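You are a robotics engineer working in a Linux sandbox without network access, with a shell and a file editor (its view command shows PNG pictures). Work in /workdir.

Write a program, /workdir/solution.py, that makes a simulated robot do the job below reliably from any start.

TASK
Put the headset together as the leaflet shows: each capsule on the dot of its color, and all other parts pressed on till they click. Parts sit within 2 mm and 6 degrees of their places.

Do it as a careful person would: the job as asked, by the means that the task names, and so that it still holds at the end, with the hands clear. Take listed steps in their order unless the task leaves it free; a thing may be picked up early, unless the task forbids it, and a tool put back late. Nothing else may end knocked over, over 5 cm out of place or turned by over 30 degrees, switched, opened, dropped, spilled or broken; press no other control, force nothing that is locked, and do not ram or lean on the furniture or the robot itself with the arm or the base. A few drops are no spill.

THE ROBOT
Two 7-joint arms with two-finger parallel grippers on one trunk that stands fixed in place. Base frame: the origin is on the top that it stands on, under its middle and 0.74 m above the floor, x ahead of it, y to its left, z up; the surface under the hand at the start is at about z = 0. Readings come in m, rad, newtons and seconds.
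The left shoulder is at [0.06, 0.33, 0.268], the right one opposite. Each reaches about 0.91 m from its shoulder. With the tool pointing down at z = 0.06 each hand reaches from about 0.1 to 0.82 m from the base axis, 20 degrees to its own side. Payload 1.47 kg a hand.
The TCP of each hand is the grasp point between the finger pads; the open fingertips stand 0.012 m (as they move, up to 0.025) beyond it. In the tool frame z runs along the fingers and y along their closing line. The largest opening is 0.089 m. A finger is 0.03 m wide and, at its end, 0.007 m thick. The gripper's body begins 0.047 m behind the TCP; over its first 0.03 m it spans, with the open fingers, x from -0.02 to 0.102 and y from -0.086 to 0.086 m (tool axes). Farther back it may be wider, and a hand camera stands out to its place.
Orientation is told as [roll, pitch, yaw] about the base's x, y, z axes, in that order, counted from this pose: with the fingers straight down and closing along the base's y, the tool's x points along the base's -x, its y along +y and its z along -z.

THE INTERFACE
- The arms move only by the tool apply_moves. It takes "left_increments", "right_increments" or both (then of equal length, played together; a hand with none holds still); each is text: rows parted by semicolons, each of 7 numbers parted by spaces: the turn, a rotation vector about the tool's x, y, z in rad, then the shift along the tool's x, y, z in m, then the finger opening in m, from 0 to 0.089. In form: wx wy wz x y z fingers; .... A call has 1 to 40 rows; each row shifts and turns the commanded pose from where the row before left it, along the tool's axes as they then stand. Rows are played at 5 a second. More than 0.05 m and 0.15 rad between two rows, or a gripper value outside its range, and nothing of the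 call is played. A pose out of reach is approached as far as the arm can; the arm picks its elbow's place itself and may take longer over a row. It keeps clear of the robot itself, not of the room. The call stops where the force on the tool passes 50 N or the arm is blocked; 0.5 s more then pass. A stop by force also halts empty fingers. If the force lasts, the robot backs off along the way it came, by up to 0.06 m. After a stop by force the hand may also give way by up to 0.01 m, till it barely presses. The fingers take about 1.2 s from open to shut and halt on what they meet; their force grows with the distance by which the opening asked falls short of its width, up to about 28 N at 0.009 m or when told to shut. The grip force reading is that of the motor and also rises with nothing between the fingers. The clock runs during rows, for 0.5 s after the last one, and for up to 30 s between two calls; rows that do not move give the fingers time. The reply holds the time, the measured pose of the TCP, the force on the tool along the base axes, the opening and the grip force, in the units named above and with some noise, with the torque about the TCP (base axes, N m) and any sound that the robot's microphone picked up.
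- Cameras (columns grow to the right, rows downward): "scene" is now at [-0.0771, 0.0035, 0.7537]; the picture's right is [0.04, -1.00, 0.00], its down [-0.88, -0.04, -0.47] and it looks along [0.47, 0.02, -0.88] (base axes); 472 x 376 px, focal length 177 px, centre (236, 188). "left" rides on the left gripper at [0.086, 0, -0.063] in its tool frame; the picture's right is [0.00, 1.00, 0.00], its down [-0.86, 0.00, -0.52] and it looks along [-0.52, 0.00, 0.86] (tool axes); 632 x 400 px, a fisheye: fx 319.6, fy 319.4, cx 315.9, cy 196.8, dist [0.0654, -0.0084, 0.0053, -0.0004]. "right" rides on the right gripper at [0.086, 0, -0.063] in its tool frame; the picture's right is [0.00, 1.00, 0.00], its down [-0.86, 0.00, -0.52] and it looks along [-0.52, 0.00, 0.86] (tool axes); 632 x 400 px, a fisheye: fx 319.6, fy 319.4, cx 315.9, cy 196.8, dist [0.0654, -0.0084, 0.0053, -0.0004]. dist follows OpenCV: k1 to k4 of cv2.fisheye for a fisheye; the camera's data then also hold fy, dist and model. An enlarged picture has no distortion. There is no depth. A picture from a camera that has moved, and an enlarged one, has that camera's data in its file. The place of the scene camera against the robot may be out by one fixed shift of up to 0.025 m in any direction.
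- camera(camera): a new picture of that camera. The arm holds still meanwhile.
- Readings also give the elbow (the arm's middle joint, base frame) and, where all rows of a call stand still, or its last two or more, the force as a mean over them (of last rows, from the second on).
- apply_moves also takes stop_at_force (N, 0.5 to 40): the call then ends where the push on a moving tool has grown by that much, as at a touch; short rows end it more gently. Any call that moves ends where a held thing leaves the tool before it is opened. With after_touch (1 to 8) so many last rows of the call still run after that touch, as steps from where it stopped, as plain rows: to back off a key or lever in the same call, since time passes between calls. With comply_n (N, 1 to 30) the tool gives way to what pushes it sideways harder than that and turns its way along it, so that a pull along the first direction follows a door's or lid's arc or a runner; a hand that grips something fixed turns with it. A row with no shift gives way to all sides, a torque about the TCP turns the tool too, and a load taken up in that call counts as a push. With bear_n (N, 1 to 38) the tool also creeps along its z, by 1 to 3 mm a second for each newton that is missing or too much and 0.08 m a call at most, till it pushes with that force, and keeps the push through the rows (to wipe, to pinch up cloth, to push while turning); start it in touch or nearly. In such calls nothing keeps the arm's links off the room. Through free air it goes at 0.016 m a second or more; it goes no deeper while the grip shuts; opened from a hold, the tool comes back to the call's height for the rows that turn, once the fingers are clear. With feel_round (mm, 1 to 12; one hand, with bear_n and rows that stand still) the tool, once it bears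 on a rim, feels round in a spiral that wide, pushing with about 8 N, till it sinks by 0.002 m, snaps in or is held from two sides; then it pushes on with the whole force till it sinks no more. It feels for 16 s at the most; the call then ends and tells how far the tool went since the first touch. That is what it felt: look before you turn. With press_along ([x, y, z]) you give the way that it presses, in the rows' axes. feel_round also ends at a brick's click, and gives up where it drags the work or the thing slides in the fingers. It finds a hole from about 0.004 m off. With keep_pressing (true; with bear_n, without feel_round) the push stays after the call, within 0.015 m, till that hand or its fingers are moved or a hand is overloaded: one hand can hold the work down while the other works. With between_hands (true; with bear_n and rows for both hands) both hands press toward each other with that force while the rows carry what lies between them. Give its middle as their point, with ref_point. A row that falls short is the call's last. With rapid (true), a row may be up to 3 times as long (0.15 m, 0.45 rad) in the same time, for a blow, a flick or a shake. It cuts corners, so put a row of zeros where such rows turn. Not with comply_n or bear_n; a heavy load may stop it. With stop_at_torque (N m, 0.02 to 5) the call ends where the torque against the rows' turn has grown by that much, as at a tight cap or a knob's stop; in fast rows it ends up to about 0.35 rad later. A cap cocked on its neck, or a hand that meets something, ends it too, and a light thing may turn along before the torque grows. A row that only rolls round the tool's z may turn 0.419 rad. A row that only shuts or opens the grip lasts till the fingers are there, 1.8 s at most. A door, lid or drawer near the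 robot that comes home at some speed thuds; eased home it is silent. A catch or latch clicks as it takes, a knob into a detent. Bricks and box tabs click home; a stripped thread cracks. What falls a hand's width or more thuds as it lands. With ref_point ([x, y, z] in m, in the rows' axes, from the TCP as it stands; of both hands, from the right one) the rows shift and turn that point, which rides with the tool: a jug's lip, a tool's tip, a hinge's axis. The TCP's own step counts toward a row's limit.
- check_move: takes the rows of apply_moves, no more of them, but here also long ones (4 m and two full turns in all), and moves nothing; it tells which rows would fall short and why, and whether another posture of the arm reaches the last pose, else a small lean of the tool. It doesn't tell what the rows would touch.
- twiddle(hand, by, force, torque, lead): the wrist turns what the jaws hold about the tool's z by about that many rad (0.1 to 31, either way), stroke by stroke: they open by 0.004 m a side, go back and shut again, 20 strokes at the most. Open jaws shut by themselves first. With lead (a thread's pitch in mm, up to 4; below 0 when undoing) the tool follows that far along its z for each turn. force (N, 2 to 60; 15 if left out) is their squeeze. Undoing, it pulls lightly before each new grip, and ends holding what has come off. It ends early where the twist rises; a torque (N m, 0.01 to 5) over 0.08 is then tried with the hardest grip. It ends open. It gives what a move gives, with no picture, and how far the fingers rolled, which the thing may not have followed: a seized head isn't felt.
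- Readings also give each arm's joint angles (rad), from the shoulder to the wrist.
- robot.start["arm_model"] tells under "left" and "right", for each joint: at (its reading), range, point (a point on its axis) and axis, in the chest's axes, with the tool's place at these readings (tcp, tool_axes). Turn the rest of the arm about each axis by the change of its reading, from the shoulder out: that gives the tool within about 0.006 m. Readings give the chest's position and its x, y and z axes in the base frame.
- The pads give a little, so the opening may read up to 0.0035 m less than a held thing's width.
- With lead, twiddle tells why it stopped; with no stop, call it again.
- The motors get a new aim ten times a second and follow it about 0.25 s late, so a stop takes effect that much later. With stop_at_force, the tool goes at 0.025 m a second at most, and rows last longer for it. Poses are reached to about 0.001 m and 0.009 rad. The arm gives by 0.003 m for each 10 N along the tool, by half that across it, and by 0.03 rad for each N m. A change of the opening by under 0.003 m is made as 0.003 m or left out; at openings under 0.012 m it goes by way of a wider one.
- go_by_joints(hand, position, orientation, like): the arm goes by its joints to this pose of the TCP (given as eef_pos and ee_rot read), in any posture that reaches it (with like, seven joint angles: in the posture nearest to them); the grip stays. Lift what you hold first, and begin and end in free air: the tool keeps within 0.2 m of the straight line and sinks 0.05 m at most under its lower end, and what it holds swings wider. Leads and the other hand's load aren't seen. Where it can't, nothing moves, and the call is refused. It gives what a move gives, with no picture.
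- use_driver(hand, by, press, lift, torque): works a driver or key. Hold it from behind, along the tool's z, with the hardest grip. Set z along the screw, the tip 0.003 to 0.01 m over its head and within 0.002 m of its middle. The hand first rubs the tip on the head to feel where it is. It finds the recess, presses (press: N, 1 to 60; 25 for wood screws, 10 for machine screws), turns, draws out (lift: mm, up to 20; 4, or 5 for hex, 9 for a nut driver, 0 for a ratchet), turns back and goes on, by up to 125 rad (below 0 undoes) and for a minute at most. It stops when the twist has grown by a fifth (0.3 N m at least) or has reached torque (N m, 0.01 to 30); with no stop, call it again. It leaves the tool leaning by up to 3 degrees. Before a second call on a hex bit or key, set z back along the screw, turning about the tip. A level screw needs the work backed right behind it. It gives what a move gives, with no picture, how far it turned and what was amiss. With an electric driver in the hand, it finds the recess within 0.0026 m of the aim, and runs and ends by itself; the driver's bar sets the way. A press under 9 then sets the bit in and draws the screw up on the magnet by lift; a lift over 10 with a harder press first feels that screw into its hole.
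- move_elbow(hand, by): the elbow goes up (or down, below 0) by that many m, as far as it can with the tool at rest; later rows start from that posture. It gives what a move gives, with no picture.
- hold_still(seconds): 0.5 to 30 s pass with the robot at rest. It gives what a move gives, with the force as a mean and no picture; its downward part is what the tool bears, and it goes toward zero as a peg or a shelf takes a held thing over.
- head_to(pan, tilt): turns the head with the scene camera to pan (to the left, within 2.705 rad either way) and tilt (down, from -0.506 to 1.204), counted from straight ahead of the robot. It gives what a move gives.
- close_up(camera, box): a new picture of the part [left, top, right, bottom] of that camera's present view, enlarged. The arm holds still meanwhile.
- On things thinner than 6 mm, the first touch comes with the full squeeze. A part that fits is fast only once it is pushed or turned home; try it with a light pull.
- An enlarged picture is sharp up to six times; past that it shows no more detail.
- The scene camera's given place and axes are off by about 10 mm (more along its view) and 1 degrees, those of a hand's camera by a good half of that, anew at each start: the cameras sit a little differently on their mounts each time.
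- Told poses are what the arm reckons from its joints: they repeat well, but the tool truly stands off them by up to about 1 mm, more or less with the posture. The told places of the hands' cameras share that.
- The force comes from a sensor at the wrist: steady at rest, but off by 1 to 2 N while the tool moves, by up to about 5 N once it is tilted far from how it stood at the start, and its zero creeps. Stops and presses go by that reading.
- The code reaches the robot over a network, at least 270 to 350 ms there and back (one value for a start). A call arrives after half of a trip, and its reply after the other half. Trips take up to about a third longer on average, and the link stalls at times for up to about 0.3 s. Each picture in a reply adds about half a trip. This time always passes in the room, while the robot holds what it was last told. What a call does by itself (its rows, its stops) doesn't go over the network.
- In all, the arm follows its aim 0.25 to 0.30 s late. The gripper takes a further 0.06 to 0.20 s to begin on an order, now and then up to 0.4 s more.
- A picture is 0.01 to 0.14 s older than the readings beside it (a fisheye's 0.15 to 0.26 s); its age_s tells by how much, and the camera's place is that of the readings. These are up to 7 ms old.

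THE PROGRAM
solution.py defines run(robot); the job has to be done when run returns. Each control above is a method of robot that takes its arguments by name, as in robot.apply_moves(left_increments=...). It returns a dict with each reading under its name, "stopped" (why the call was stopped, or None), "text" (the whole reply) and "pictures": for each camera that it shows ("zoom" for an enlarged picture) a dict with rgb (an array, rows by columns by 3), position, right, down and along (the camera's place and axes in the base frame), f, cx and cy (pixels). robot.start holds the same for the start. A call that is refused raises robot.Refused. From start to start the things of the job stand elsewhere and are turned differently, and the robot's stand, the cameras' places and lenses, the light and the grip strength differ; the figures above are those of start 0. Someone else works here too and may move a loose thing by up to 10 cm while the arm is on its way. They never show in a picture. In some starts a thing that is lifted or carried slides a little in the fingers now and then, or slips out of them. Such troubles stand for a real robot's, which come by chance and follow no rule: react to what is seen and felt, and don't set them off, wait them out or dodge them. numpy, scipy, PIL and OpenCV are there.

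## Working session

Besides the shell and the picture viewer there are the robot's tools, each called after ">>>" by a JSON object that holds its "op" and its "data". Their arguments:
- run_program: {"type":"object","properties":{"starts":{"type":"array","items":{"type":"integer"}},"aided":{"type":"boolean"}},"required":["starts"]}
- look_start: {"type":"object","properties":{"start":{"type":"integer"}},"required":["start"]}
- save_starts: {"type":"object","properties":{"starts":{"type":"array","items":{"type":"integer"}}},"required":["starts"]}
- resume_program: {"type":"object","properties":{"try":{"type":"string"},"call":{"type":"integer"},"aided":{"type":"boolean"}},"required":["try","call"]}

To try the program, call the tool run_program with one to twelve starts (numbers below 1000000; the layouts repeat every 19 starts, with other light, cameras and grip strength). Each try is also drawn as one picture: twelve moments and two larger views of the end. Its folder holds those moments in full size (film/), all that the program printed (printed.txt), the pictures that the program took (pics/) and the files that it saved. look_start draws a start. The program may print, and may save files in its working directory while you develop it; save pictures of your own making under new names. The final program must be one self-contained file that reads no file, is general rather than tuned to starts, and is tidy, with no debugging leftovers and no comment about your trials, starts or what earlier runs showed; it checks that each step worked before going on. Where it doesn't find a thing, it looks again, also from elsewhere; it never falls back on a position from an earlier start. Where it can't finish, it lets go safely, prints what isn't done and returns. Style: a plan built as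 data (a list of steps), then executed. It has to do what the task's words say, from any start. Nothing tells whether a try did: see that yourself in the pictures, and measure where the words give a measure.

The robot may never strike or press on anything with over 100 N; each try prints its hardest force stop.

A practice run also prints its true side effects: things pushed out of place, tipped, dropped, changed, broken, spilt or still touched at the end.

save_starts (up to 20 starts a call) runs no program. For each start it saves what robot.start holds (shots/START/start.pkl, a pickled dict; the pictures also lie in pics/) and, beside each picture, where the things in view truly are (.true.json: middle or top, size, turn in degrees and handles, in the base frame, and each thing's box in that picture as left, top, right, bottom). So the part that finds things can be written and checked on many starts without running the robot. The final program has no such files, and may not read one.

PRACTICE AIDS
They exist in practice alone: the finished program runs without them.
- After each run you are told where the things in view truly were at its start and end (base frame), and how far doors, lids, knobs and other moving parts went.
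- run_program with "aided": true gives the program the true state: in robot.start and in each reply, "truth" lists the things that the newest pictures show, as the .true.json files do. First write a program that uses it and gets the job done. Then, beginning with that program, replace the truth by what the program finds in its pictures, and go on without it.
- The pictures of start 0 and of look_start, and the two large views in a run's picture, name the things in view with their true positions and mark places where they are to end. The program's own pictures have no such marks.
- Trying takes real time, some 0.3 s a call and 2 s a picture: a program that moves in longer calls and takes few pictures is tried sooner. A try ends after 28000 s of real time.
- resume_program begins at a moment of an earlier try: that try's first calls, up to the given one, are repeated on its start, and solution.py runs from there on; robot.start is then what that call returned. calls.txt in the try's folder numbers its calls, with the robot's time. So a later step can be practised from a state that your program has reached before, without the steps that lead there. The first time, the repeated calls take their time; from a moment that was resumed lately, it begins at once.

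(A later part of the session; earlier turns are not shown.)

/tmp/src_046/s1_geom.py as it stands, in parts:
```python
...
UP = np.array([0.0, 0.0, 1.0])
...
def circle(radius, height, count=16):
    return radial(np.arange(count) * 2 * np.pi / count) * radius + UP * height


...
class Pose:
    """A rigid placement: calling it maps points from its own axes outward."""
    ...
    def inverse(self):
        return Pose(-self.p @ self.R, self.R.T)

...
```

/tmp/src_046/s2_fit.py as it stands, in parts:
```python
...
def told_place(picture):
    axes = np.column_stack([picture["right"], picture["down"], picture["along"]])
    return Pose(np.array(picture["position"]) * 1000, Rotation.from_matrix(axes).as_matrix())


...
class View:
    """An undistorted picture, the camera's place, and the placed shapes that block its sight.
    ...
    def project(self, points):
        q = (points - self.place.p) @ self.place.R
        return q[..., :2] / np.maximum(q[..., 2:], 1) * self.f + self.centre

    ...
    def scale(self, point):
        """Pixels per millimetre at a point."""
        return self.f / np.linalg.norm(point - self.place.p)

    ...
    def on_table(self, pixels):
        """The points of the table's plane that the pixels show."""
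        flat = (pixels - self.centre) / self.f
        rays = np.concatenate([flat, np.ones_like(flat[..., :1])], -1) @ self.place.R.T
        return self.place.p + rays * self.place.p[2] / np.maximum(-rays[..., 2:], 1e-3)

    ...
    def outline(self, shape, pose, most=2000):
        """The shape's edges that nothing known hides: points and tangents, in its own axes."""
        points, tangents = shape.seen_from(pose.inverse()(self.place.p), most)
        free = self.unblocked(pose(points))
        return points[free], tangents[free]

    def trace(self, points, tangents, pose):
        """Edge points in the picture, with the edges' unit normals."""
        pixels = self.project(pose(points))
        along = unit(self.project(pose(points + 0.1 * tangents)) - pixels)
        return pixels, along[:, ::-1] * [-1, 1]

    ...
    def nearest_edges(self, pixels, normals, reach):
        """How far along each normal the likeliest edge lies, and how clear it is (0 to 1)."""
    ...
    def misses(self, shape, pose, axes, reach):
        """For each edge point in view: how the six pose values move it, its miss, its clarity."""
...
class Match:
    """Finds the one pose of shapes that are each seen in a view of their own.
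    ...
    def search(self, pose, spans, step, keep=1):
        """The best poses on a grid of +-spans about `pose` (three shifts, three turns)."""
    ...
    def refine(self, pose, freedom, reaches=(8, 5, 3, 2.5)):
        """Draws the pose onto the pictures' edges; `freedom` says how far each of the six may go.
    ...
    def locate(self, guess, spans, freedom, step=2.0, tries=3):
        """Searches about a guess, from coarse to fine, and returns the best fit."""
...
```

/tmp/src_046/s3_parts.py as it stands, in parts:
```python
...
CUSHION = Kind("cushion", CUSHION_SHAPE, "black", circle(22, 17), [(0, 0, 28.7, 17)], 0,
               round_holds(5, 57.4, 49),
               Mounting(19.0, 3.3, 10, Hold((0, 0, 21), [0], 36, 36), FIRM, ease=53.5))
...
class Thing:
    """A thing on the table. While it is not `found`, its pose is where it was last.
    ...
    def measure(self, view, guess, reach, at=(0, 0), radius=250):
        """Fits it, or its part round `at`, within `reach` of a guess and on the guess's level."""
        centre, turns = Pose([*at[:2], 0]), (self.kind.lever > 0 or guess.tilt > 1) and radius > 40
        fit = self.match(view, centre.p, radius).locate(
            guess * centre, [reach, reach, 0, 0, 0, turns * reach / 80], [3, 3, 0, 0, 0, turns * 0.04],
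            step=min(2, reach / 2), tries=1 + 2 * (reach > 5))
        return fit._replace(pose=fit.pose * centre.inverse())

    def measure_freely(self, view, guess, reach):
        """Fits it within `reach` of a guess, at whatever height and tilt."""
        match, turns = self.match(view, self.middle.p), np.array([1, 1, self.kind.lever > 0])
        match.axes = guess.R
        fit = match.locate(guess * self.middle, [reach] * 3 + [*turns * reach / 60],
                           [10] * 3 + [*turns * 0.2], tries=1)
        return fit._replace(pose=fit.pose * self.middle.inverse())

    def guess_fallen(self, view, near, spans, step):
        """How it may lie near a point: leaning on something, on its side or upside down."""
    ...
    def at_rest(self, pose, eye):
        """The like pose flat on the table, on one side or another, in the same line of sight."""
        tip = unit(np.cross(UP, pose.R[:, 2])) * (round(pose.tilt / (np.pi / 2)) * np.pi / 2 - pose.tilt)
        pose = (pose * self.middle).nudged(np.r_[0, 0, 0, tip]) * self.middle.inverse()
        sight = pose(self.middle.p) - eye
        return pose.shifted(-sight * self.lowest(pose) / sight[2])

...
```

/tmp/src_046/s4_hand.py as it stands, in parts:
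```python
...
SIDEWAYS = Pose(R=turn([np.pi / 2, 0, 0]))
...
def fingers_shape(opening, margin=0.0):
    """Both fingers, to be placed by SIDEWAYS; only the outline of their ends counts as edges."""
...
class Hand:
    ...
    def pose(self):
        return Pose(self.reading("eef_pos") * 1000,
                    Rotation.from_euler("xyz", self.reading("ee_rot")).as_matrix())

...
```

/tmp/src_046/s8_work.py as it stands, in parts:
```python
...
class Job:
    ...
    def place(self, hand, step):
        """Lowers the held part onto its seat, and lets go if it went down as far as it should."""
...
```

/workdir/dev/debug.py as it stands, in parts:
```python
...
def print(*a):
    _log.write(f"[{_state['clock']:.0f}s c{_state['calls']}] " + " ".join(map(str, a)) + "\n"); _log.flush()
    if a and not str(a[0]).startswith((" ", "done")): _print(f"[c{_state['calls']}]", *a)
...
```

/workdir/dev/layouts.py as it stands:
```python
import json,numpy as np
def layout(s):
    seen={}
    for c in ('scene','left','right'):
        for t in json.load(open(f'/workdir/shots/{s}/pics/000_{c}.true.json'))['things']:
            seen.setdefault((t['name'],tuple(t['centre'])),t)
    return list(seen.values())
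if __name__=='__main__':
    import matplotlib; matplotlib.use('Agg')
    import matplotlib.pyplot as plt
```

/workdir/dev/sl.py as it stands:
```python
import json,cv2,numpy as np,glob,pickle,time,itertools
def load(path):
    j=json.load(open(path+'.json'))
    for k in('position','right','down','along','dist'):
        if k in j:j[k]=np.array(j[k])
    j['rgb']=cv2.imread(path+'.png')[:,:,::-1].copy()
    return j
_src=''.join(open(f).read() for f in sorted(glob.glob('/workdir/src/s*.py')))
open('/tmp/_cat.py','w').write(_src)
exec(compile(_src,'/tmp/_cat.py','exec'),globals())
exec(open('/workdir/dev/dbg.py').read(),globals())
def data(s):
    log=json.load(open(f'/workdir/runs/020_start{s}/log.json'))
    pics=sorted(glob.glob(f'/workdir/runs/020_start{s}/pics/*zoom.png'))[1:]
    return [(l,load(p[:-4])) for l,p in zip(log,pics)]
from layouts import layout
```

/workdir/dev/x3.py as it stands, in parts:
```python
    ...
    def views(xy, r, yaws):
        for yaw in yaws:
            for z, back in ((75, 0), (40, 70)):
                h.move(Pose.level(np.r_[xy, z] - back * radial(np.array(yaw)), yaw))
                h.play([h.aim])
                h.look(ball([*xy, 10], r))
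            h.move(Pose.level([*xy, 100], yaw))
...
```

View /tmp/a.png

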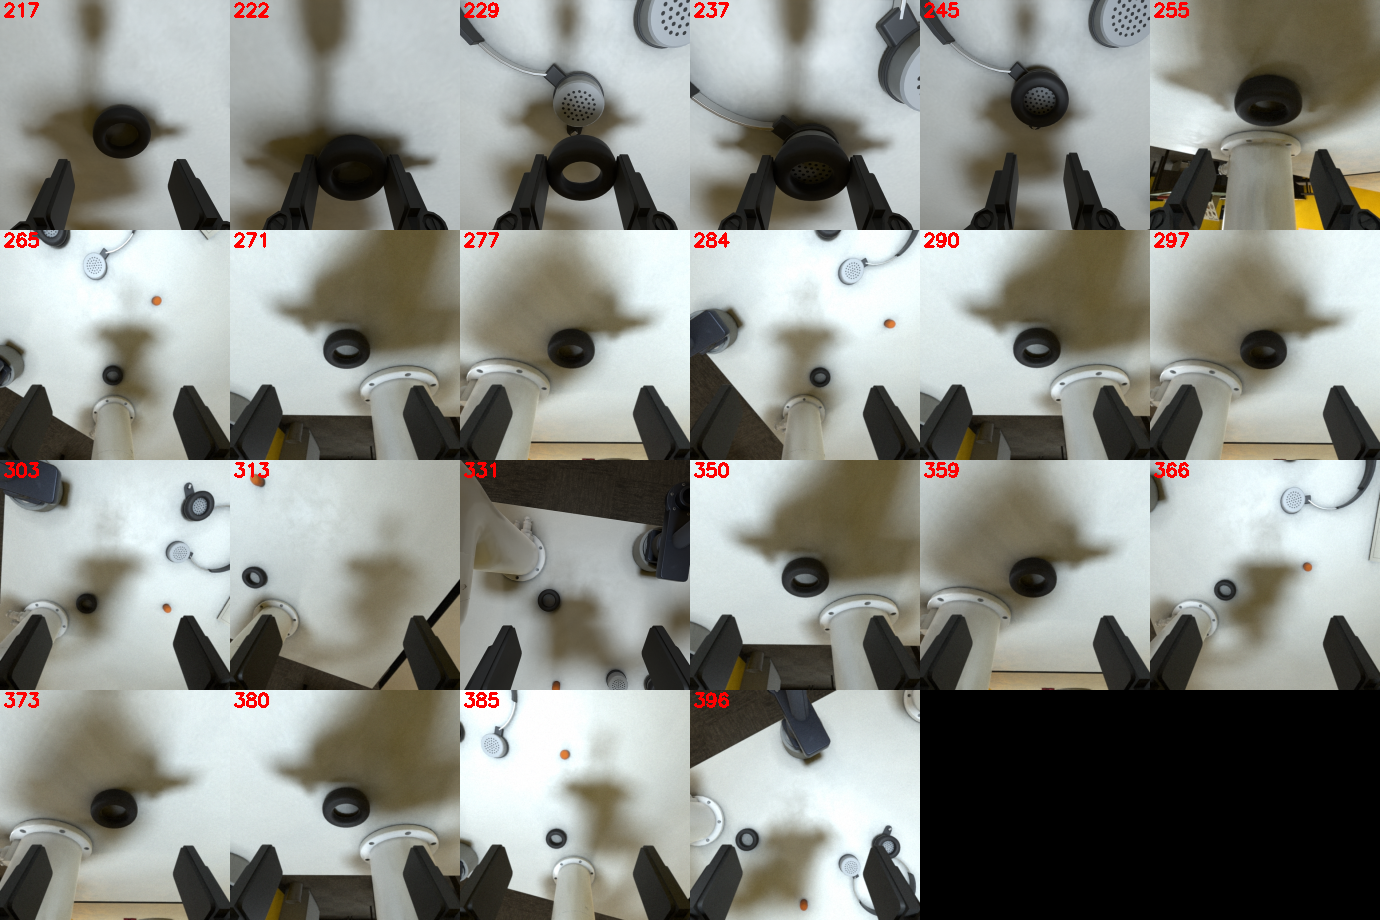

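View /tmp/b.png

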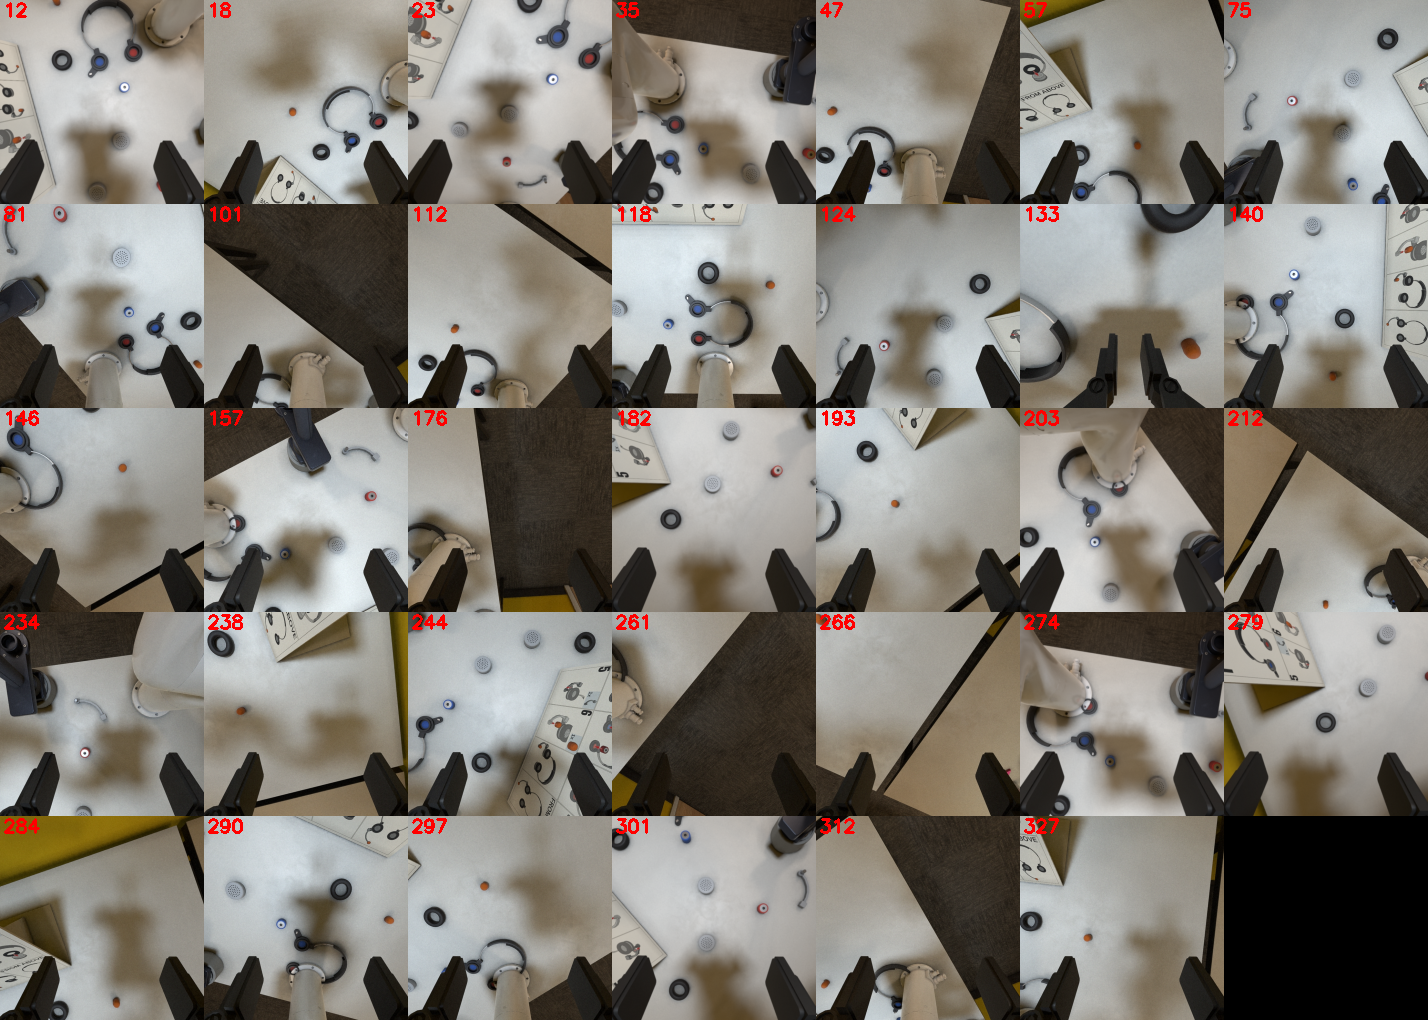

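```bash
cd /workdir/dev; cat dbg.py | head -60; cat > /tmp/t1.py <<'E'
from sl import *
R='/workdir/runs/047_start304/pics/'
th=Thing(CUSHION,Pose([160,-242,0]))
ims=[]
for n in (217,255,271,277,290,297,350,359,265,284,303):
    p=load(R+f'{n}_zoom'); v=View(p,told_place(p))
    g=Pose([160,-242,0]) if n!=217 else Pose(v.on_table(np.array([.53,.57])*v.size))
    f=th.measure(v,g,12)
    f2=th.measure_freely(v,f.pose,2)
    rows=v.misses(th.shape,f.pose,np.eye(3),2.5)
    print(n,v.size,np.round(f.pose.p,1),round(f.quality,2),f.count,'free',np.round(f2.pose.p,1),round(f2.pose.tilt,2),round(f2.quality,2),'grain',round(v.grain,2),'clear',rows[:,7].mean().round(2), 'scale',round(v.scale(f.pose.p),2))
    im=p['rgb'][:,:,::-1].copy(); im=(255*(im/255.)**0.6).astype(np.uint8)
    c=v.project(f.pose.p+UP*8); k=400/(90*v.scale(f.pose.p))
    M=np.array([[k,0,200-k*c[0]],[0,k,200-k*c[1]]]); im=cv2.warpAffine(im,M,(400,400))
    px,nn=v.trace(*v.outline(th.shape,f.pose),f.pose); off,cl=v.nearest_edges(px,nn,2.5)
    for q,o,c_ in zip(px,off,cl):
        cv2.circle(im,tuple((M@[*q,1]).round().astype(int).tolist()),1,(0,255,0) if c_*np.exp(-.5*(o/.9)**2)>0.4 else (0,0,255),-1)
    ims.append(im)
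ims=ims[:6]
cv2.imwrite('/tmp/a.png',np.vstack([np.hstack(ims[:3]),np.hstack(ims[3:])]))
E
PYTHONPATH=.:$PYTHONPATH python /tmp/t1.py
```

```text
_n = itertools.count()
def show(view, items, tag=""):
    im = np.clip(255 * (view.image / 255.) ** 0.7, 0, 255).astype("u1")
    for shape, pose in items:
        pts, tan = view.outline(shape, pose)
        if not len(pts): continue
        px, nr = view.trace(pts, tan, pose)
        off, cl = view.nearest_edges(px, nr, 3)
        for p, o, c in zip(px, off, cl):
            cv2.circle(im, tuple((np.clip(p, -1e4, 1e4) * 16).round().astype(int).tolist()), 16, (0, 255, 0) if abs(o) < 1 and c > 0.4 else (255, 0, 255), -1, cv2.LINE_AA, 4)
    im = im[::-1, ::-1].copy()
    cv2.putText(im, tag, (5, 40), 0, 0.8, (0, 200, 255), 2)
    cv2.imwrite(f"dbg_{next(_n):03d}.png", im[:, :, ::-1])
np.set_printoptions(precision=2, suppress=True)
217 [632 632] [323.6 200.9   0. ] 0.48 167 free [326.2 200.1   2.8] 0.01 0.76 grain 0.68 clear 0.78 scale 2.57
255 [632 632] [ 158.5 -241.2    0. ] 0.4 177 free [ 160.4 -240.1    1.4] 0.02 0.55 grain 1.36 clear 0.65 scale 3.02
271 [632 632] [ 160.9 -240.3    0. ] 0.73 171 free [ 162.  -240.4    0.9] 0.02 0.77 grain 1.33 clear 0.91 scale 2.16
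277 [632 632] [ 158.7 -241.1    0. ] 0.65 177 free [ 158.7 -240.4    0.6] 0.01 0.68 grain 1.32 clear 0.77 scale 2.18
290 [632 632] [ 161.3 -240.3    0. ] 0.72 174 free [ 162.  -240.4    0.5] 0.02 0.76 grain 1.33 clear 0.92 scale 2.19
297 [632 632] [ 158.7 -241.     0. ] 0.63 176 free [ 158.7 -240.4    0.5] 0.01 0.65 grain 1.34 clear 0.75 scale 2.16
350 [632 632] [ 160.9 -240.6    0. ] 0.72 171 free [ 162.  -240.6    0.9] 0.02 0.77 grain 1.34 clear 0.91 scale 2.19
359 [632 632] [ 158.6 -241.1    0. ] 0.63 174 free [ 158.7 -240.3    0.7] 0.01 0.65 grain 1.32 clear 0.77 scale 2.19
265 [632 632] [ 161.7 -237.5   -0. ] 0.72 168 free [ 159.3 -239.4   -5.9] 0.0 0.8 grain 1.34 clear 0.88 scale 0.98
284 [632 632] [ 159.8 -237.4   -0. ] 0.86 172 free [ 158.9 -239.7   -4.7] 0.02 0.93 grain 1.31 clear 0.97 scale 0.97
303 [632 632] [ 156.6 -237.8   -0. ] 0.58 172 free [ 156.1 -240.9   -5.3] 0.01 0.64 grain 1.41 clear 0.71 scale 0.97
```

View /tmp/a.png

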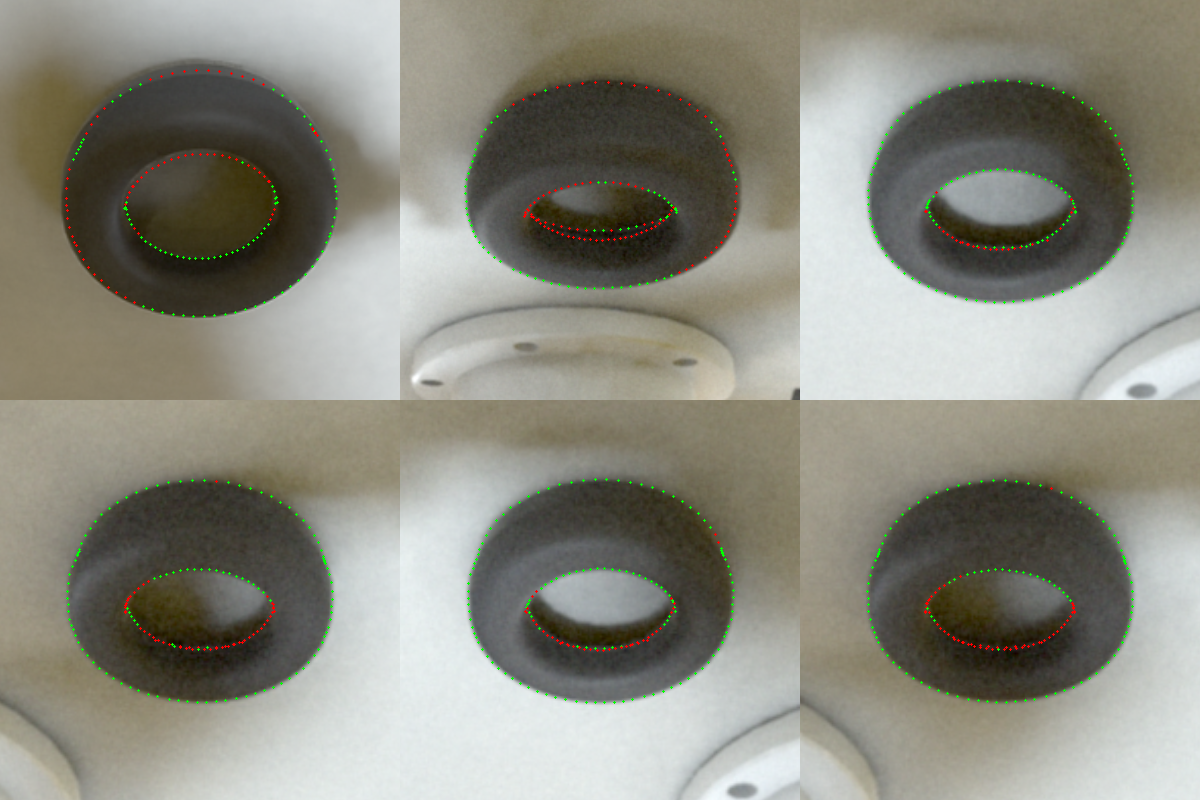

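```bash
cd /workdir/dev; cat > /tmp/t2.py <<'E'
from sl import *
import pickle
R='/workdir/runs/047_start304/pics/'
st=pickle.load(open('/workdir/shots/0/start.pkl','rb'))
class Rb: start=st
told=Hand(Rb,'right').camera
def calib(n):
    p=load(R+f'{n}_zoom'); v=View(p,told)
    best=None
    for op in (39.5,40,40.5):
        fit=Match((v,fingers_shape(op)),axes=told.R).locate(SIDEWAYS,[20,20,28,0,0,0],[10,10,15,.012,.012,.012],step=1,tries=6)
        print(op,fit.quality,np.round((SIDEWAYS*fit.pose.inverse()*told).p-told.p,2))
        if op==40: best=fit
    return SIDEWAYS*best.pose.inverse()*told
cam=calib('007')
def V(n,op=89):
    p=load(R+f'{n}_zoom'); hp=told_place(p)*told.inverse()
    return View(p,hp*cam,[(fingers_shape(op,0.8),hp*SIDEWAYS)])
th=Thing(CUSHION,Pose([160,-242,0]))
for n in (255,271,277,290,297,350,359,265,284,303):
    v=V(n,71 if n==255 else 89); f=th.measure(v,Pose([160,-242,0]),12); f2=th.measure_freely(v,f.pose,2)
    print(n,np.round(f.pose.p,1),round(f.quality,2),f.count,'free',np.round(f2.pose.p,1),round(f2.pose.tilt,2),round(f2.quality,2))
for a,b in((271,277),(290,297),(350,359),(373,380)):
    view=V(a); view.companions=[V(b)]
    sifted=view.sifted([])
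    gs=list(th.guess_fallen(sifted,th.pose(th.middle.p),[24,24,12],2.4))
    fits=[]
    for g in gs:
        free=th.measure_freely(view,g,2); rest=th.measure(view,th.at_rest(free.pose,view.place.p),3)
        fits.append((free,rest))
    fits.sort(key=lambda x:-x[1].quality)
    for free,rest in fits[:3]: print(a,'free',np.round(free.pose.p,1),round(free.pose.tilt,2),round(free.quality,2),'rest',np.round(rest.pose.p,1),round(rest.pose.tilt,2),round(rest.quality,2),rest.count)
E
PYTHONPATH=.:$PYTHONPATH python /tmp/t2.py
```

```text
39.5 0.7430709572007637 [ 1.55  1.14 -2.73]
40 0.8046005366849227 [ 0.81  1.21 -1.85]
40.5 0.7801868027874626 [ 0.27  1.25 -0.67]
255 [ 159.3 -242.5    0. ] 0.51 177 free [ 159.7 -242.1    0.5] 0.01 0.55
271 [ 160.4 -241.4   -0. ] 0.71 171 free [ 160.3 -241.3   -0.3] 0.01 0.76
277 [ 159.7 -241.7   -0. ] 0.64 177 free [ 159.7 -242.1   -0.5] 0.01 0.67
290 [ 160.7 -241.3   -0. ] 0.66 173 free [ 160.3 -241.3   -0.7] 0.02 0.76
297 [ 159.7 -241.6   -0. ] 0.61 176 free [ 159.7 -242.1   -0.6] 0.01 0.66
350 [ 160.3 -241.6   -0. ] 0.7 171 free [ 160.3 -241.5   -0.4] 0.02 0.77
359 [ 159.6 -241.6   -0. ] 0.62 174 free [ 159.6 -242.    -0.5] 0.0 0.65
265 [ 162.1 -239.1   -0. ] 0.69 168 free [ 158.9 -241.3   -7.1] 0.0 0.81
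284 [ 160.6 -238.1   -0. ] 0.82 172 free [ 159.4 -241.2   -5.8] 0.02 0.93
303 [ 158.3 -238.7   -0. ] 0.56 172 free [ 157.7 -242.3   -6.3] 0.01 0.64
271 free [ 159.8 -241.4   -0.1] 0.01 0.7 rest [ 160.1 -241.5    0. ] 0.0 0.7 347
271 free [ 164.7 -243.7   12.3] 0.26 0.3 rest [ 160.1 -241.5    0. ] 0.0 0.7 349
271 free [ 167.2 -241.7   13.5] 0.2 0.35 rest [ 160.  -241.5    0. ] 0.0 0.7 348
290 free [ 167.5 -241.6   13. ] 0.17 0.37 rest [ 160.3 -241.5    0. ] 0.0 0.65 345
290 free [ 160.1 -241.4   -0.7] 0.02 0.69 rest [ 160.4 -241.5    0. ] 0.0 0.65 346
290 free [ 158.6 -242.5    1. ] 0.17 0.39 rest [ 160.4 -241.4    0. ] 0.0 0.64 347
350 free [ 159.8 -241.6   -0.4] 0.01 0.74 rest [ 160.  -241.6    0. ] 0.0 0.71 346
350 free [ 186.  -240.    17.9] 0.41 0.22 rest [ 160.  -241.6    0. ] 0.0 0.71 342
350 free [ 166.6 -242.5   13.9] 0.23 0.34 rest [ 159.9 -241.6    0. ] 0.0 0.71 348
373 free [ 159.9 -241.5   -0.5] 0.02 0.73 rest [ 160.2 -241.5    0. ] 0.0 0.68 345
373 free [ 159.9 -241.5   -0.5] 0.02 0.73 rest [ 160.2 -241.5    0. ] 0.0 0.68 345
373 free [ 159.8 -241.6   -0.4] 0.01 0.69 rest [ 160.2 -241.5    0. ] 0.0 0.67 348
```

```bash
cd /workdir; cat src/s1_geom.py; cat dev/debug.py; cat build.sh
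```

```text
"""Puts the headset together in the order of its leaflet.

Each hand's camera is calibrated on its own fingers. The parts are found by fitting the edges of
their shapes to pictures, are measured again in the grip and at their seats, and are pressed on
until the microphone hears them click. After a setback the robot takes stock and tries again.
"""
import contextlib
import copy
import functools
import itertools
import math
from collections import namedtuple

import cv2
import numpy as np
from scipy.spatial.transform import Rotation

# ----------------------------------------------------------------------------
# Geometry (millimetres and radians throughout)
# ----------------------------------------------------------------------------

UP = np.array([0.0, 0.0, 1.0])
NO_POSTS = np.zeros((0, 4))


def unit(v):
    return v / (np.linalg.norm(v, axis=-1, keepdims=True) + 1e-12)


def wrap(angle):
    return (angle + np.pi) % (2 * np.pi) - np.pi


def turn(rotvec):
    return Rotation.from_rotvec(rotvec).as_matrix()


def radial(angles):
    return np.stack([np.cos(angles), np.sin(angles), np.zeros_like(angles)], -1)


def thinned(rows, most):
    """At most so many of the rows, evenly picked from the first to the last."""
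    return rows[np.linspace(0, len(rows) - 1, min(most, len(rows))).round().astype(int)]


def circle(radius, height, count=16):
    return radial(np.arange(count) * 2 * np.pi / count) * radius + UP * height


def rectangle(x, y, half_x, half_y):
    return [(x - half_x, y - half_y), (x + half_x, y - half_y),
            (x + half_x, y + half_y), (x - half_x, y + half_y)]


def rounded(half_width, bottom, top, radius):
    """The outline of a rectangle whose two lower corners are rounded."""
    arc = radial(np.radians([0, 45, 90]))[:, :2] * radius
    corner = [half_width - radius, -bottom - radius] + arc
    return np.vstack([corner * [-1, -1], corner[::-1] * [1, -1],
                      [(half_width, top), (-half_width, top)]])


def strip(line, half_width):
    """The outline of a band of even width along a polyline."""
    line = np.array(line, float)
    side = unit(np.gradient(line, axis=0))[:, ::-1] * [-half_width, half_width]
    return np.vstack([line - side, (line + side)[::-1]])


def in_polygon(polygon, x, y):
    inside = np.zeros(len(x), bool)
    for (x0, y0), (x1, y1) in zip(polygon, np.roll(polygon, -1, 0)):
        if y0 != y1:
            inside ^= ((y0 > y) != (y1 > y)) & (x < x0 + (y - y0) * (x1 - x0) / (y1 - y0))
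    return inside


def segment_gap(points, a, b):
    """How far the points are from the stretch between a and b."""
    share = np.clip((points - a) @ (b - a) / ((b - a) @ (b - a) + 1e-9), 0, 1)
    return np.linalg.norm(points - a - np.multiply.outer(share, b - a), axis=-1)


def post_gap(points, posts):
    """How far each point is from the nearest upright post (x, y, radius, top)."""
    gap = np.full(points.shape[:-1], np.inf)
    x, y, z = np.moveaxis(points, -1, 0)
    for post_x, post_y, radius, top in posts:
        gap = np.minimum(gap, np.maximum(np.hypot(x - post_x, y - post_y) - radius, z - top))
    return gap


class Pose:
    """A rigid placement: calling it maps points from its own axes outward."""

    def __init__(self, p=(0, 0, 0), R=None):
        self.p = np.array(p, float)
        self.R = np.eye(3) if R is None else R

    @staticmethod
    def level(p, yaw=0.0):
        return Pose(p, turn(UP * yaw))

    @staticmethod
    def leaning(p, yaw, lean):
        return Pose(p, turn(UP * yaw) @ turn([0, lean, 0]))

    def __call__(self, points):
        return np.asarray(points, float) @ self.R.T + self.p

    def __mul__(self, other):
        return Pose(self(other.p), self.R @ other.R)

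    def inverse(self):
        return Pose(-self.p @ self.R, self.R.T)

    def shifted(self, by):
        return Pose(self.p + by, self.R)

    def at_height(self, z):
        return Pose([*self.p[:2], z], self.R)

    def nudged(self, step, axes=None):
        """Shifted by step[:3] and turned in place by step[3:], both given in `axes`."""
        axes = np.eye(3) if axes is None else axes
        return Pose(self.p + axes @ step[:3], turn(axes @ step[3:]) @ self.R)

    @property
    def yaw(self):
        return math.atan2(self.R[1, 0] - self.R[0, 1], self.R[0, 0] + self.R[1, 1])

    @property
    def tilt(self):
        return math.acos(np.clip(self.R[2, 2], -1, 1))

    @property
    def angle(self):
        return Rotation.from_matrix(self.R).magnitude()


class Shape:
    """Solids, and sample points on the edges that they show in a picture.

    A row of `edges` holds: point, tangent, the normals of the two faces that
    meet there, and whether it is a crease (or else shows only as an outline).
    The matrix `squash` deforms all that shows of it.
    """

    def __init__(self):
        self.edges, self.solids, self.squash = np.zeros((0, 13)), [], np.eye(3)

    def _add(self, points, tangent, normal_a, normal_b, crease):
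        columns = [np.broadcast_to(unit(np.asarray(v, float)), points.shape)
                   for v in (tangent, normal_a, normal_b)]
        flag = np.full((len(points), 1), float(crease))
        self.edges = np.vstack([self.edges, np.hstack([points, *columns, flag])])
        return self

    def line(self, a, b, normal_a=UP, normal_b=UP, crease=True, gap=1.5):
        a, b = np.array(a, float), np.array(b, float)
        count = max(1, round(np.linalg.norm(b - a) / gap))
        share = (np.arange(count)[:, None] + 0.5) / count
        return self._add(a + share * (b - a), b - a, normal_a, normal_b, crease)

    def ring(self, r, z, at=(0, 0), count=72, face_a=(0, 1), face_b=(0, 1), crease=True):
        out = radial((np.arange(count) + 0.5) * 2 * np.pi / count)
        return self._add(out * r + [*at, z], np.cross(UP, out), out * face_a[0] + UP * face_a[1],
                         out * face_b[0] + UP * face_b[1], crease)

    def lathe(self, profile, at=(0, 0), smooth=(), count=72):
        """A turned solid from its counter-clockwise (radius, height) profile."""
        profile = np.array(profile, float)
        run = np.roll(profile, -1, 0) - profile
        face = unit(run[:, ::-1] * [1, -1])
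        angles = np.arange(count) * 2 * np.pi / count
        for i, (r, z) in enumerate(profile):
            if r > 0:
                self.ring(r, z, at, count, face[i - 1], face[i], i not in smooth)
            if abs(run[i, 1]) > 2 and r + run[i, 0] > 0:
                levels = max(2, round(abs(run[i, 1]) / 1.5))
                facets = [radial(angles + s * np.pi / count) * face[i, 0] + UP * face[i, 1]
                          for s in (-1, 1)]
                for share in (np.arange(levels) + 0.5) / levels:
                    side_r, side_z = profile[i] + share * run[i]
                    self._add(radial(angles) * side_r + [*at, side_z],
                              radial(angles) * run[i, 0] + UP * run[i, 1], *facets, False)
        self.solids.append((profile, np.array(at, float), None))
        return self

    def prism(self, outline, bottom, top, gap=1.5, bevel=0.0, crease=True):
        """An upright solid from its counter-clockwise outline, bevelled at the top and bottom."""
        corners = np.c_[outline, np.zeros(len(outline))]
        face = unit(np.cross(np.roll(corners, -1, 0) - corners, UP))
        before = np.roll(face, 1, 0)
        bend = (face * before).sum(1)
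        inset = bevel * (face + before) / (1 + bend[:, None])
        for height, way in ((top, UP), (bottom, -UP)):
            rims = [(corners + UP * height - way * bevel, face, face * bool(bevel) + way)]
            rims += [(corners - inset + UP * height, face + way, face * 0 + way)] * bool(bevel)
            for rim, *normals in rims:
                for edge in zip(rim, np.roll(rim, -1, 0), *normals):
                    self.line(*edge, crease, gap)
        for corner, *normals, cosine in zip(corners, before, face, bend):
            self.line(corner + UP * (bottom + bevel), corner + UP * (top - bevel), *normals,
                      crease and cosine < 0.6, gap)
        self.solids.append(((corners - inset / 2)[:, :2], None, (bottom + bevel / 2, top - bevel / 2)))
        return self

    def join(self, other, at=(0, 0, 0), edges=True):
        """Takes in another shape, shifted; without its edges it only hides things."""
        at = np.array(at, float)
        if edges:
            self.edges = np.vstack([self.edges, other.edges + np.r_[at, np.zeros(10)]])
        for polygon, axis, span in other.solids:
            if span is None:
                self.solids.append((polygon + [0, at[2]], axis + at[:2], None))
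            else:
                self.solids.append((polygon + at[:2], None, np.add(span, at[2])))
        return self

    def contains(self, points):
        inside = np.zeros(points.shape[:-1], bool)
        x, y, z = np.moveaxis(points, -1, 0)
        for polygon, axis, span in self.solids:
            if span is None:
                a, b, near = np.hypot(x - axis[0], y - axis[1]) + 1e-6, z, True
            else:
                a, b, near = x, y, (z > span[0]) & (z < span[1])
            low, high = polygon.min(0), polygon.max(0)
            near = near & (a > low[0]) & (a < high[0]) & (b > low[1]) & (b < high[1])
            if near.any():
                inside[near] |= in_polygon(polygon, a[near], b[near])
        return inside

    def hides(self, points, eye, steps):
        """Whether it lies so many steps from each point on its line to the eye."""
        rays = points[:, None] + unit(eye - points)[:, None] * steps[..., None]
        return self.contains(rays).any(1)

    def around(self, centre, radius):
        """The part near `centre`, which becomes its origin."""
        shape = Shape().join(self, -np.array(centre, float))
        shape.edges, shape.squash = shape.edges[np.hypot(*shape.edges[:, :2].T) < radius], self.squash
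        return shape

    def seen_from(self, eye, most=2000):
        """The points and tangents of the edges that show from `eye`."""
        e, eye = self.edges, np.linalg.solve(self.squash, eye)
        sight = eye - e[:, :3]
        front_a, front_b = (sight * e[:, 6:9]).sum(1) > 0, (sight * e[:, 9:12]).sum(1) > 0
        e = thinned(e[(front_a ^ front_b) | (front_a & (e[:, 12] > 0))], most)
        lifted = e[:, :3] + 0.15 * unit(e[:, 6:9] + e[:, 9:12])
        e = e[~self.hides(lifted, eye, np.r_[0, np.geomspace(0.4, 60, 28)])]
        return e[:, :3] @ self.squash, e[:, 3:6] @ self.squash


# ---- development only ----
import time as _time, json as _json
np.set_printoptions(precision=1, suppress=True)
_log = open("log.txt", "w"); _n = itertools.count(); _state = {"clock": 0, "calls": 0, "view": -1}
_print = print
def print(*a):
    _log.write(f"[{_state['clock']:.0f}s c{_state['calls']}] " + " ".join(map(str, a)) + "\n"); _log.flush()
    if a and not str(a[0]).startswith((" ", "done")): _print(f"[c{_state['calls']}]", *a)
def _P(p): return f"{p.p} y{p.yaw:.2f}" + (f" t{p.tilt:.2f}" if p.tilt > 0.01 else "")
def _safe(f, *a, **k):
    try: f(*a, **k)
    except Exception as e: print("  hook failed", repr(e))
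def _wrap(cls, name, before=None, after=None):
    f = getattr(cls, name)
    def g(*a, **k):
        if before: _safe(before, *a, **k)
        r = f(*a, **k)
        if after: _safe(after, r, *a, **k)
        return r
    g.__name__ = name
    setattr(cls, name, g)
_views = {}
def _pic(r, hand, box=0):
    _state["view"] += 1; r.number = _state["view"]
    _views[r.number] = dict(place=[r.place.p.tolist(), r.place.R.tolist()], hand=[hand.pose.p.tolist(), hand.pose.R.tolist()], opening=hand.opening, side=hand.side, fits=[])
    print(f"   picture {r.number} {hand.side} {_P(hand.pose)} open {hand.opening:.1f}")
_wrap(Hand, "look", after=_pic)
def _note(view, name, fit, extra=""):
    if hasattr(view, "number"):
        _views[view.number]["fits"].append([name, fit.pose.p.tolist(), fit.pose.R.tolist(), fit.quality])
        _json.dump(_views, open("views.json", "w"))
def _meas(r, t, view, guess, reach, at=(0, 0), radius=250):
    if reach not in (3, 5):
        _note(view, t.kind.name, r)
        print(f"    fit {t.kind.name} r{reach}/{radius} q{r.quality:.2f}/{r.count} {_P(r.pose)} moved {np.linalg.norm(r.pose([*at[:2], 0]) - guess([*at[:2], 0])):.1f}")
_measure = Thing.measure
_wrap(Thing, "measure", after=_meas)
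def _free(r, t, view, guess, reach):
    if reach != 2:
        _note(view, t.kind.name, r); print(f"    free fit {t.kind.name} r{reach} q{r.quality:.2f}/{r.count} {_P(r.pose)} low {t.lowest(r.pose):.1f} moved {np.linalg.norm(r.pose(t.middle.p) - guess(t.middle.p)):.1f}")
_wrap(Thing, "measure_freely", after=_free)
def _ref(r, m, pose, freedom, *a):
    if len(m.sights) == 1 and freedom[0] == 2:
        _note(m.sights[0][0], "load", r._replace(pose=r.pose)); print(f"    load q{r.quality:.2f}/{r.count} shift {(r.pose.p - pose.p) @ m.axes} tilt {r.pose.tilt:.2f}")
_wrap(Match, "refine", after=_ref)
_wrap(Job, "seen_height", after=lambda r, j, h, t: print(f"   height {r:.1f} (by hand {h.load_pose.p[2] - t.p[2]:.1f})"))
_wrap(Hand, "sink", after=lambda r, h, z, force, *a, **k: print(f"   sink {force} N -> {r} at {h.pose.p[2] - z:.1f} {h.pose.p} clicks {h.clicks} F{h.reading('ft_force')}"))
_wrap(Hand, "gets_to", after=lambda r, h, goal, *a, **k: r or print(f"   NOT THERE {h.side} {_P(h.pose)} for {_P(goal)} F{h.reading('ft_force')} j{h.reading('joint angles')}", [l for l in h.reply["text"].split("\n") if "reach" in l or "stopped" in l]))
_wrap(Hand, "set_fingers", after=lambda r, h, o: h.opening - o > 0.5 and print(f"   fingers {o} -> {h.opening:.1f} {h.reading('gripper_force'):.1f} N"))
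_wrap(Hand, "line_up", after=lambda r, h, goal: print(f"   lined up {h.pose.p - goal.p}"))
_wrap(Hand, "can_follow", after=lambda r, h, goals: r or print(f"   cannot follow {h.side}", _P(goals[-1]), len(goals), _state.get("check", "")[:200]))
_wrap(Hand, "calibrate", after=lambda r, h: print(f"   camera {h.side} {h.camera.p}"))
_wrap(Bench, "approach", after=lambda r, *a, **k: print(f"  approach {r.hand.side} cost {r.cost:.1f} {_P(r.goal)} twist {r.hand.twist(r.goal):.1f} reach {r.hand.reach(r.goal):.0f}"))
_wrap(Bench, "paths", after=lambda r, b, h, goal: r or print(f"   no path {h.side} {_P(h.pose)} -> {_P(goal)}"))
_wrap(Job, "shift", before=lambda j, t, c=0: print(f" shift {t.kind.name} from {_P(t.pose)}"))
_wrap(Job, "pick", before=lambda j, t, w: print(f" pick {t.kind.name} {_P(t.pose)}"))
_wrap(Job, "place", before=lambda j, h, s: print(f" place {s}"))
_wrap(Job, "press", before=lambda j, s: print(f" press {s}"))
_wrap(Job, "put_down", before=lambda j, h, n: print(f" put down {h.load.kind.name} near {_P(n)}"))
def _adopt(r, s, view, t, fits, least, by_looks=True):
    if t.found:
        f, = [f for f in fits if f.pose is t.pose]; _note(view, t.kind.name, f); print(f"    {'kept' if least < .41 else 'found' if by_looks else 'examined'} {t.kind.name} q{f.quality:.2f}/{f.count} {_P(t.pose)}")
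    elif least < .41: print(f"    lost {t.kind.name}")
    if t.fallen:
        for f in sorted(fits, key=lambda fit: -fit.quality * fit.count ** .1)[:6]: print(f"      guess q{f.quality:.2f}/{f.count} {_P(f.pose)} low {t.lowest(f.pose):.0f}", s.could_be(t, f.pose), s.in_view(view, t, f.pose), t.looks_right(view, f.pose))
_wrap(Survey, "examine", before=lambda s, t: print(f" examine {t.kind.name} {_P(t.pose)}"))
_wrap(Survey, "adopt", after=_adopt)
_wrap(Survey, "study", after=lambda r, s, v: print("  missing:", [t.kind.name for t in s.bench.loose() if not t.found]))
_el = open("elbow.txt", "w")
def _elbow(r, h, *a, **k):
    _el.write(_json.dumps([h.side, _state["calls"], h.pose.p.round().tolist(), h.pose(WRIST).round().tolist(), (h.reading("elbow") * 1000).round().tolist(), h.elbows(h.pose).round().tolist(), h.reading("joint angles").round(2).tolist()]) + "\n"); _el.flush()
_wrap(Hand, "take_in", after=_elbow)
_wrap(Room, "__init__", after=lambda r, room, *a: print("  walls", [(round(math.degrees(math.atan2(n[1], n[0]))), float(d)) for n, d in room.walls]))
class _Robot:
    def __init__(s, r): s.r, s.start, s.Refused = r, r.start, r.Refused
    def __getattr__(s, name):
        def call(**k):
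            _state["calls"] += 1
            reply = getattr(s.r, name)(**k)
            _state["clock"] = reply.get("clock", _state["clock"])
            if name == "move_elbow": print("    elbow", k["hand"], np.array(reply[k["hand"] + "_elbow"]) * 1000, np.array(reply[k["hand"] + "_joint angles"]), reply["stopped"] or "")
            if name == "check_move": _state["check"] = reply["text"]
            if name == "apply_moves" and (reply.get("heard") or reply["stopped"] and "stop_at_force" not in k or "left" in str(reply["stopped"])):
                print("    !", str(reply["stopped"]).split("; the comm")[0][15:], "| heard", reply.get("heard"))
            return reply
        return call
_run = run
def run(robot):
    import traceback
    t = _time.time()
    try: _run(_Robot(robot))
    except Exception as e: print(" " + traceback.format_exc()); print("CRASH", repr(e))
    print(f"end: {_state['clock']:.0f} s, {_state['view'] + 1} pictures, real {_time.time() - t:.0f} s, cpu {_time.process_time():.0f}")
#!/bin/bash
cd /workdir
if [ "$1" = final ]; then cat src/s*.py > solution.py; else cat src/s*.py dev/debug.py $@ > solution.py; fi
python3 -m pyflakes solution.py 2>/dev/null; python3 -c "import ast;ast.parse(open('solution.py').read())"; wc -l solution.py
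```

```bash
cd /workdir/dev; cat > /tmp/t3.py <<'E'
from sl import *
import pickle
R='/workdir/runs/047_start304/pics/'
st=pickle.load(open('/workdir/shots/0/start.pkl','rb'))
class Rb: start=st
told=Hand(Rb,'right').camera
th=Thing(CUSHION,Pose([160,-242,0]))
for op in (38.5,39,39.3,39.6,39.8,40,40.2,40.4,40.7,41,41.5):
    p=load(R+'007_zoom'); v=View(p,told)
    fit=Match((v,fingers_shape(op)),axes=told.R).locate(SIDEWAYS,[20,20,28,0,0,0],[10,10,15,.012,.012,.012],step=1,tries=6)
    cam=SIDEWAYS*fit.pose.inverse()*told
    def V(n,op=89):
        p=load(R+f'{n}_zoom'); hp=told_place(p)*told.inverse()
        return View(p,hp*cam,[(fingers_shape(op,0.8),hp*SIDEWAYS)])
    f=th.measure(V(255,71),Pose([160,-240,0]),12)
    view=V(271); view.companions=[V(277)]
    g=th.measure(view,Pose([160,-241,0]),3)
    print(op,round(fit.quality,2),np.round(cam.p-told.p,1),np.round(Rotation.from_matrix(told.R.T@cam.R).as_rotvec(),4),round(f.quality,2),round(g.quality,2))
E
PYTHONPATH=.:$PYTHONPATH python /tmp/t3.py; grep -h "open " ../runs/046_start1{26,72,64}/log.txt | grep -E "picture [01] "; ls ../runs/047_start304/pics | sort -n | head -20 | tr '\n' ' '
```

```text
38.5 0.56 [ 2.5 -0.1 -4.2] [-0.    0.01 -0.01] 0.43 0.57
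39 0.62 [ 2.   0.3 -3.4] [-0.    0.01 -0.01] 0.49 0.64
39.3 0.7 [ 1.8  1.  -3.1] [-0.    0.   -0.01] 0.51 0.66
39.6 0.76 [ 1.4  1.2 -2.6] [-0.   -0.   -0.01] 0.53 0.68
39.8 0.79 [ 1.1  1.2 -2.2] [-0.   -0.   -0.01] 0.52 0.69
40 0.8 [ 0.8  1.2 -1.9] [-0.   -0.   -0.01] 0.51 0.7
40.2 0.8 [ 0.6  1.2 -1.4] [-0.   -0.   -0.01] 0.48 0.69
40.4 0.79 [ 0.4  1.2 -0.9] [-0.   -0.   -0.01] 0.46 0.65
40.7 0.75 [ 0.1  1.3 -0.2] [ 0.   -0.   -0.01] 0.43 0.6
41 0.69 [-0.2  1.3  0.5] [ 0.   -0.   -0.01] 0.41 0.57
41.5 0.58 [-0.9  1.7  1.6] [ 0. -0.  0.] 0.35 0.58
[3s c3]    picture 0 left [424.8 439.2 264.9] y0.00 open 39.6
[8s c6]    picture 1 right [462.7   6.2 307.1] y0.00 open 39.6
[3s c3]    picture 0 left [409.8 478.5 329.6] y0.00 open 40.0
[8s c6]    picture 1 right [462.4  14.4 248.2] y0.00 open 39.1
[3s c3]    picture 0 left [328.  478.1 304.1] y-0.00 open 40.0
[8s c6]    picture 1 right [462.8   4.7 332.9] y0.00 open 39.7
000_left.json 000_left.png 000_right.json 000_right.png 000_scene.json 000_scene.png 003_zoom.json 003_zoom.png 007_zoom.json 007_zoom.png 015_zoom.json 015_zoom.png 024_zoom.json 024_zoom.png 029_zoom.json 029_zoom.png 037_zoom.json 037_zoom.png 043_zoom.json 043_zoom.png 
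```

```bash
cd /workdir/dev; cat > /tmp/t4.py <<'E'
from sl import *
import pickle,re,sys
st=pickle.load(open('/workdir/shots/0/start.pkl','rb'))
class Rb: start=st
told={s:Hand(Rb,s).camera for s in('left','right')}
for d in sorted(glob.glob('/workdir/runs/04%s_start*'%sys.argv[1]))[:9]:
    vs=json.load(open(d+'/views.json')); fs=sorted(glob.glob(d+'/pics/*_zoom.png'),key=lambda f:int(re.search(r'/(\d+)_zoom',f)[1]))
    for i in (0,1):
        v0=vs[str(i)]; t=told[v0['side']]
        v=View(load(fs[i][:-4]),t); qs=[]; ops=np.arange(38.8,41.3,0.3)
        first=Match((v,fingers_shape(40)),axes=t.R).locate(SIDEWAYS,[20,20,28,0,0,0],[10,10,15,.012,.012,.012],step=1,tries=6)
        for op in ops:
            qs.append(Match((v,fingers_shape(op)),axes=t.R).refine(first.pose,[10,10,15,.012,.012,.012]).quality)
        qs=np.array(qs); w=np.maximum(qs-qs.max()+0.05,0)
        print(d[-8:],v0['side'],'read',round(v0['opening'],2),'best',round(ops@w/w.sum(),2),round(qs.max(),2),flush=True)
E
(PYTHONPATH=.:$PYTHONPATH python /tmp/t4.py 6 > /tmp/o6 &  PYTHONPATH=.:$PYTHONPATH python /tmp/t4.py 5 > /tmp/o5; wait); paste /tmp/o6 /tmp/o5; grep -h " open 8[0-9]" ../runs/046_start*/log.txt | awk '{print $NF}' | sort -n | uniq -c | tr '\n' ' '
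```

```text
start102 left read 40.0 best 40.18 0.87	start100 left read 40.0 best 40.14 0.84
start102 right read 40.0 best 39.97 0.83	start100 right read 39.6 best 39.78 0.88
start104 left read 40.0 best 40.03 0.8	start102 left read 40.0 best 40.18 0.87
start104 right read 40.3 best 40.33 0.85	start102 right read 40.0 best 39.97 0.83
start105 left read 39.9 best 40.01 0.89	start103 left read 39.7 best 39.93 0.83
start105 right read 39.7 best 39.56 0.85	start103 right read 40.3 best 40.41 0.83
start113 left read 40.0 best 40.03 0.86	start107 left read 39.9 best 40.36 0.87
start113 right read 40.3 best 40.12 0.89	start107 right read 39.7 best 39.29 0.86
start126 left read 39.6 best 39.4 0.9	start108 left read 40.0 best 40.13 0.87
start126 right read 39.6 best 39.93 0.82	start108 right read 40.0 best 40.04 0.81
start127 left read 40.0 best 39.95 0.85	start119 left read 40.0 best 40.36 0.82
start127 right read 40.0 best 39.71 0.86	start119 right read 39.5 best 39.74 0.89
start136 left read 40.0 best 39.99 0.83	start126 left read 39.6 best 39.39 0.89
start136 right read 40.0 best 39.89 0.86	start126 right read 39.6 best 39.93 0.82
start138 left read 40.1 best 39.97 0.85	start134 left read 40.1 best 40.29 0.88
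start138 right read 40.5 best 40.59 0.89	start134 right read 40.1 best 39.81 0.85
start164 left read 40.0 best 39.92 0.9	start145 left read 40.0 best 40.04 0.91
start164 right read 39.7 best 39.31 0.85	start145 right read 39.7 best 39.98 0.86
      6 88.3       6 88.4       4 88.5       9 88.7      62 88.8       4 88.9      18 89.0 
```

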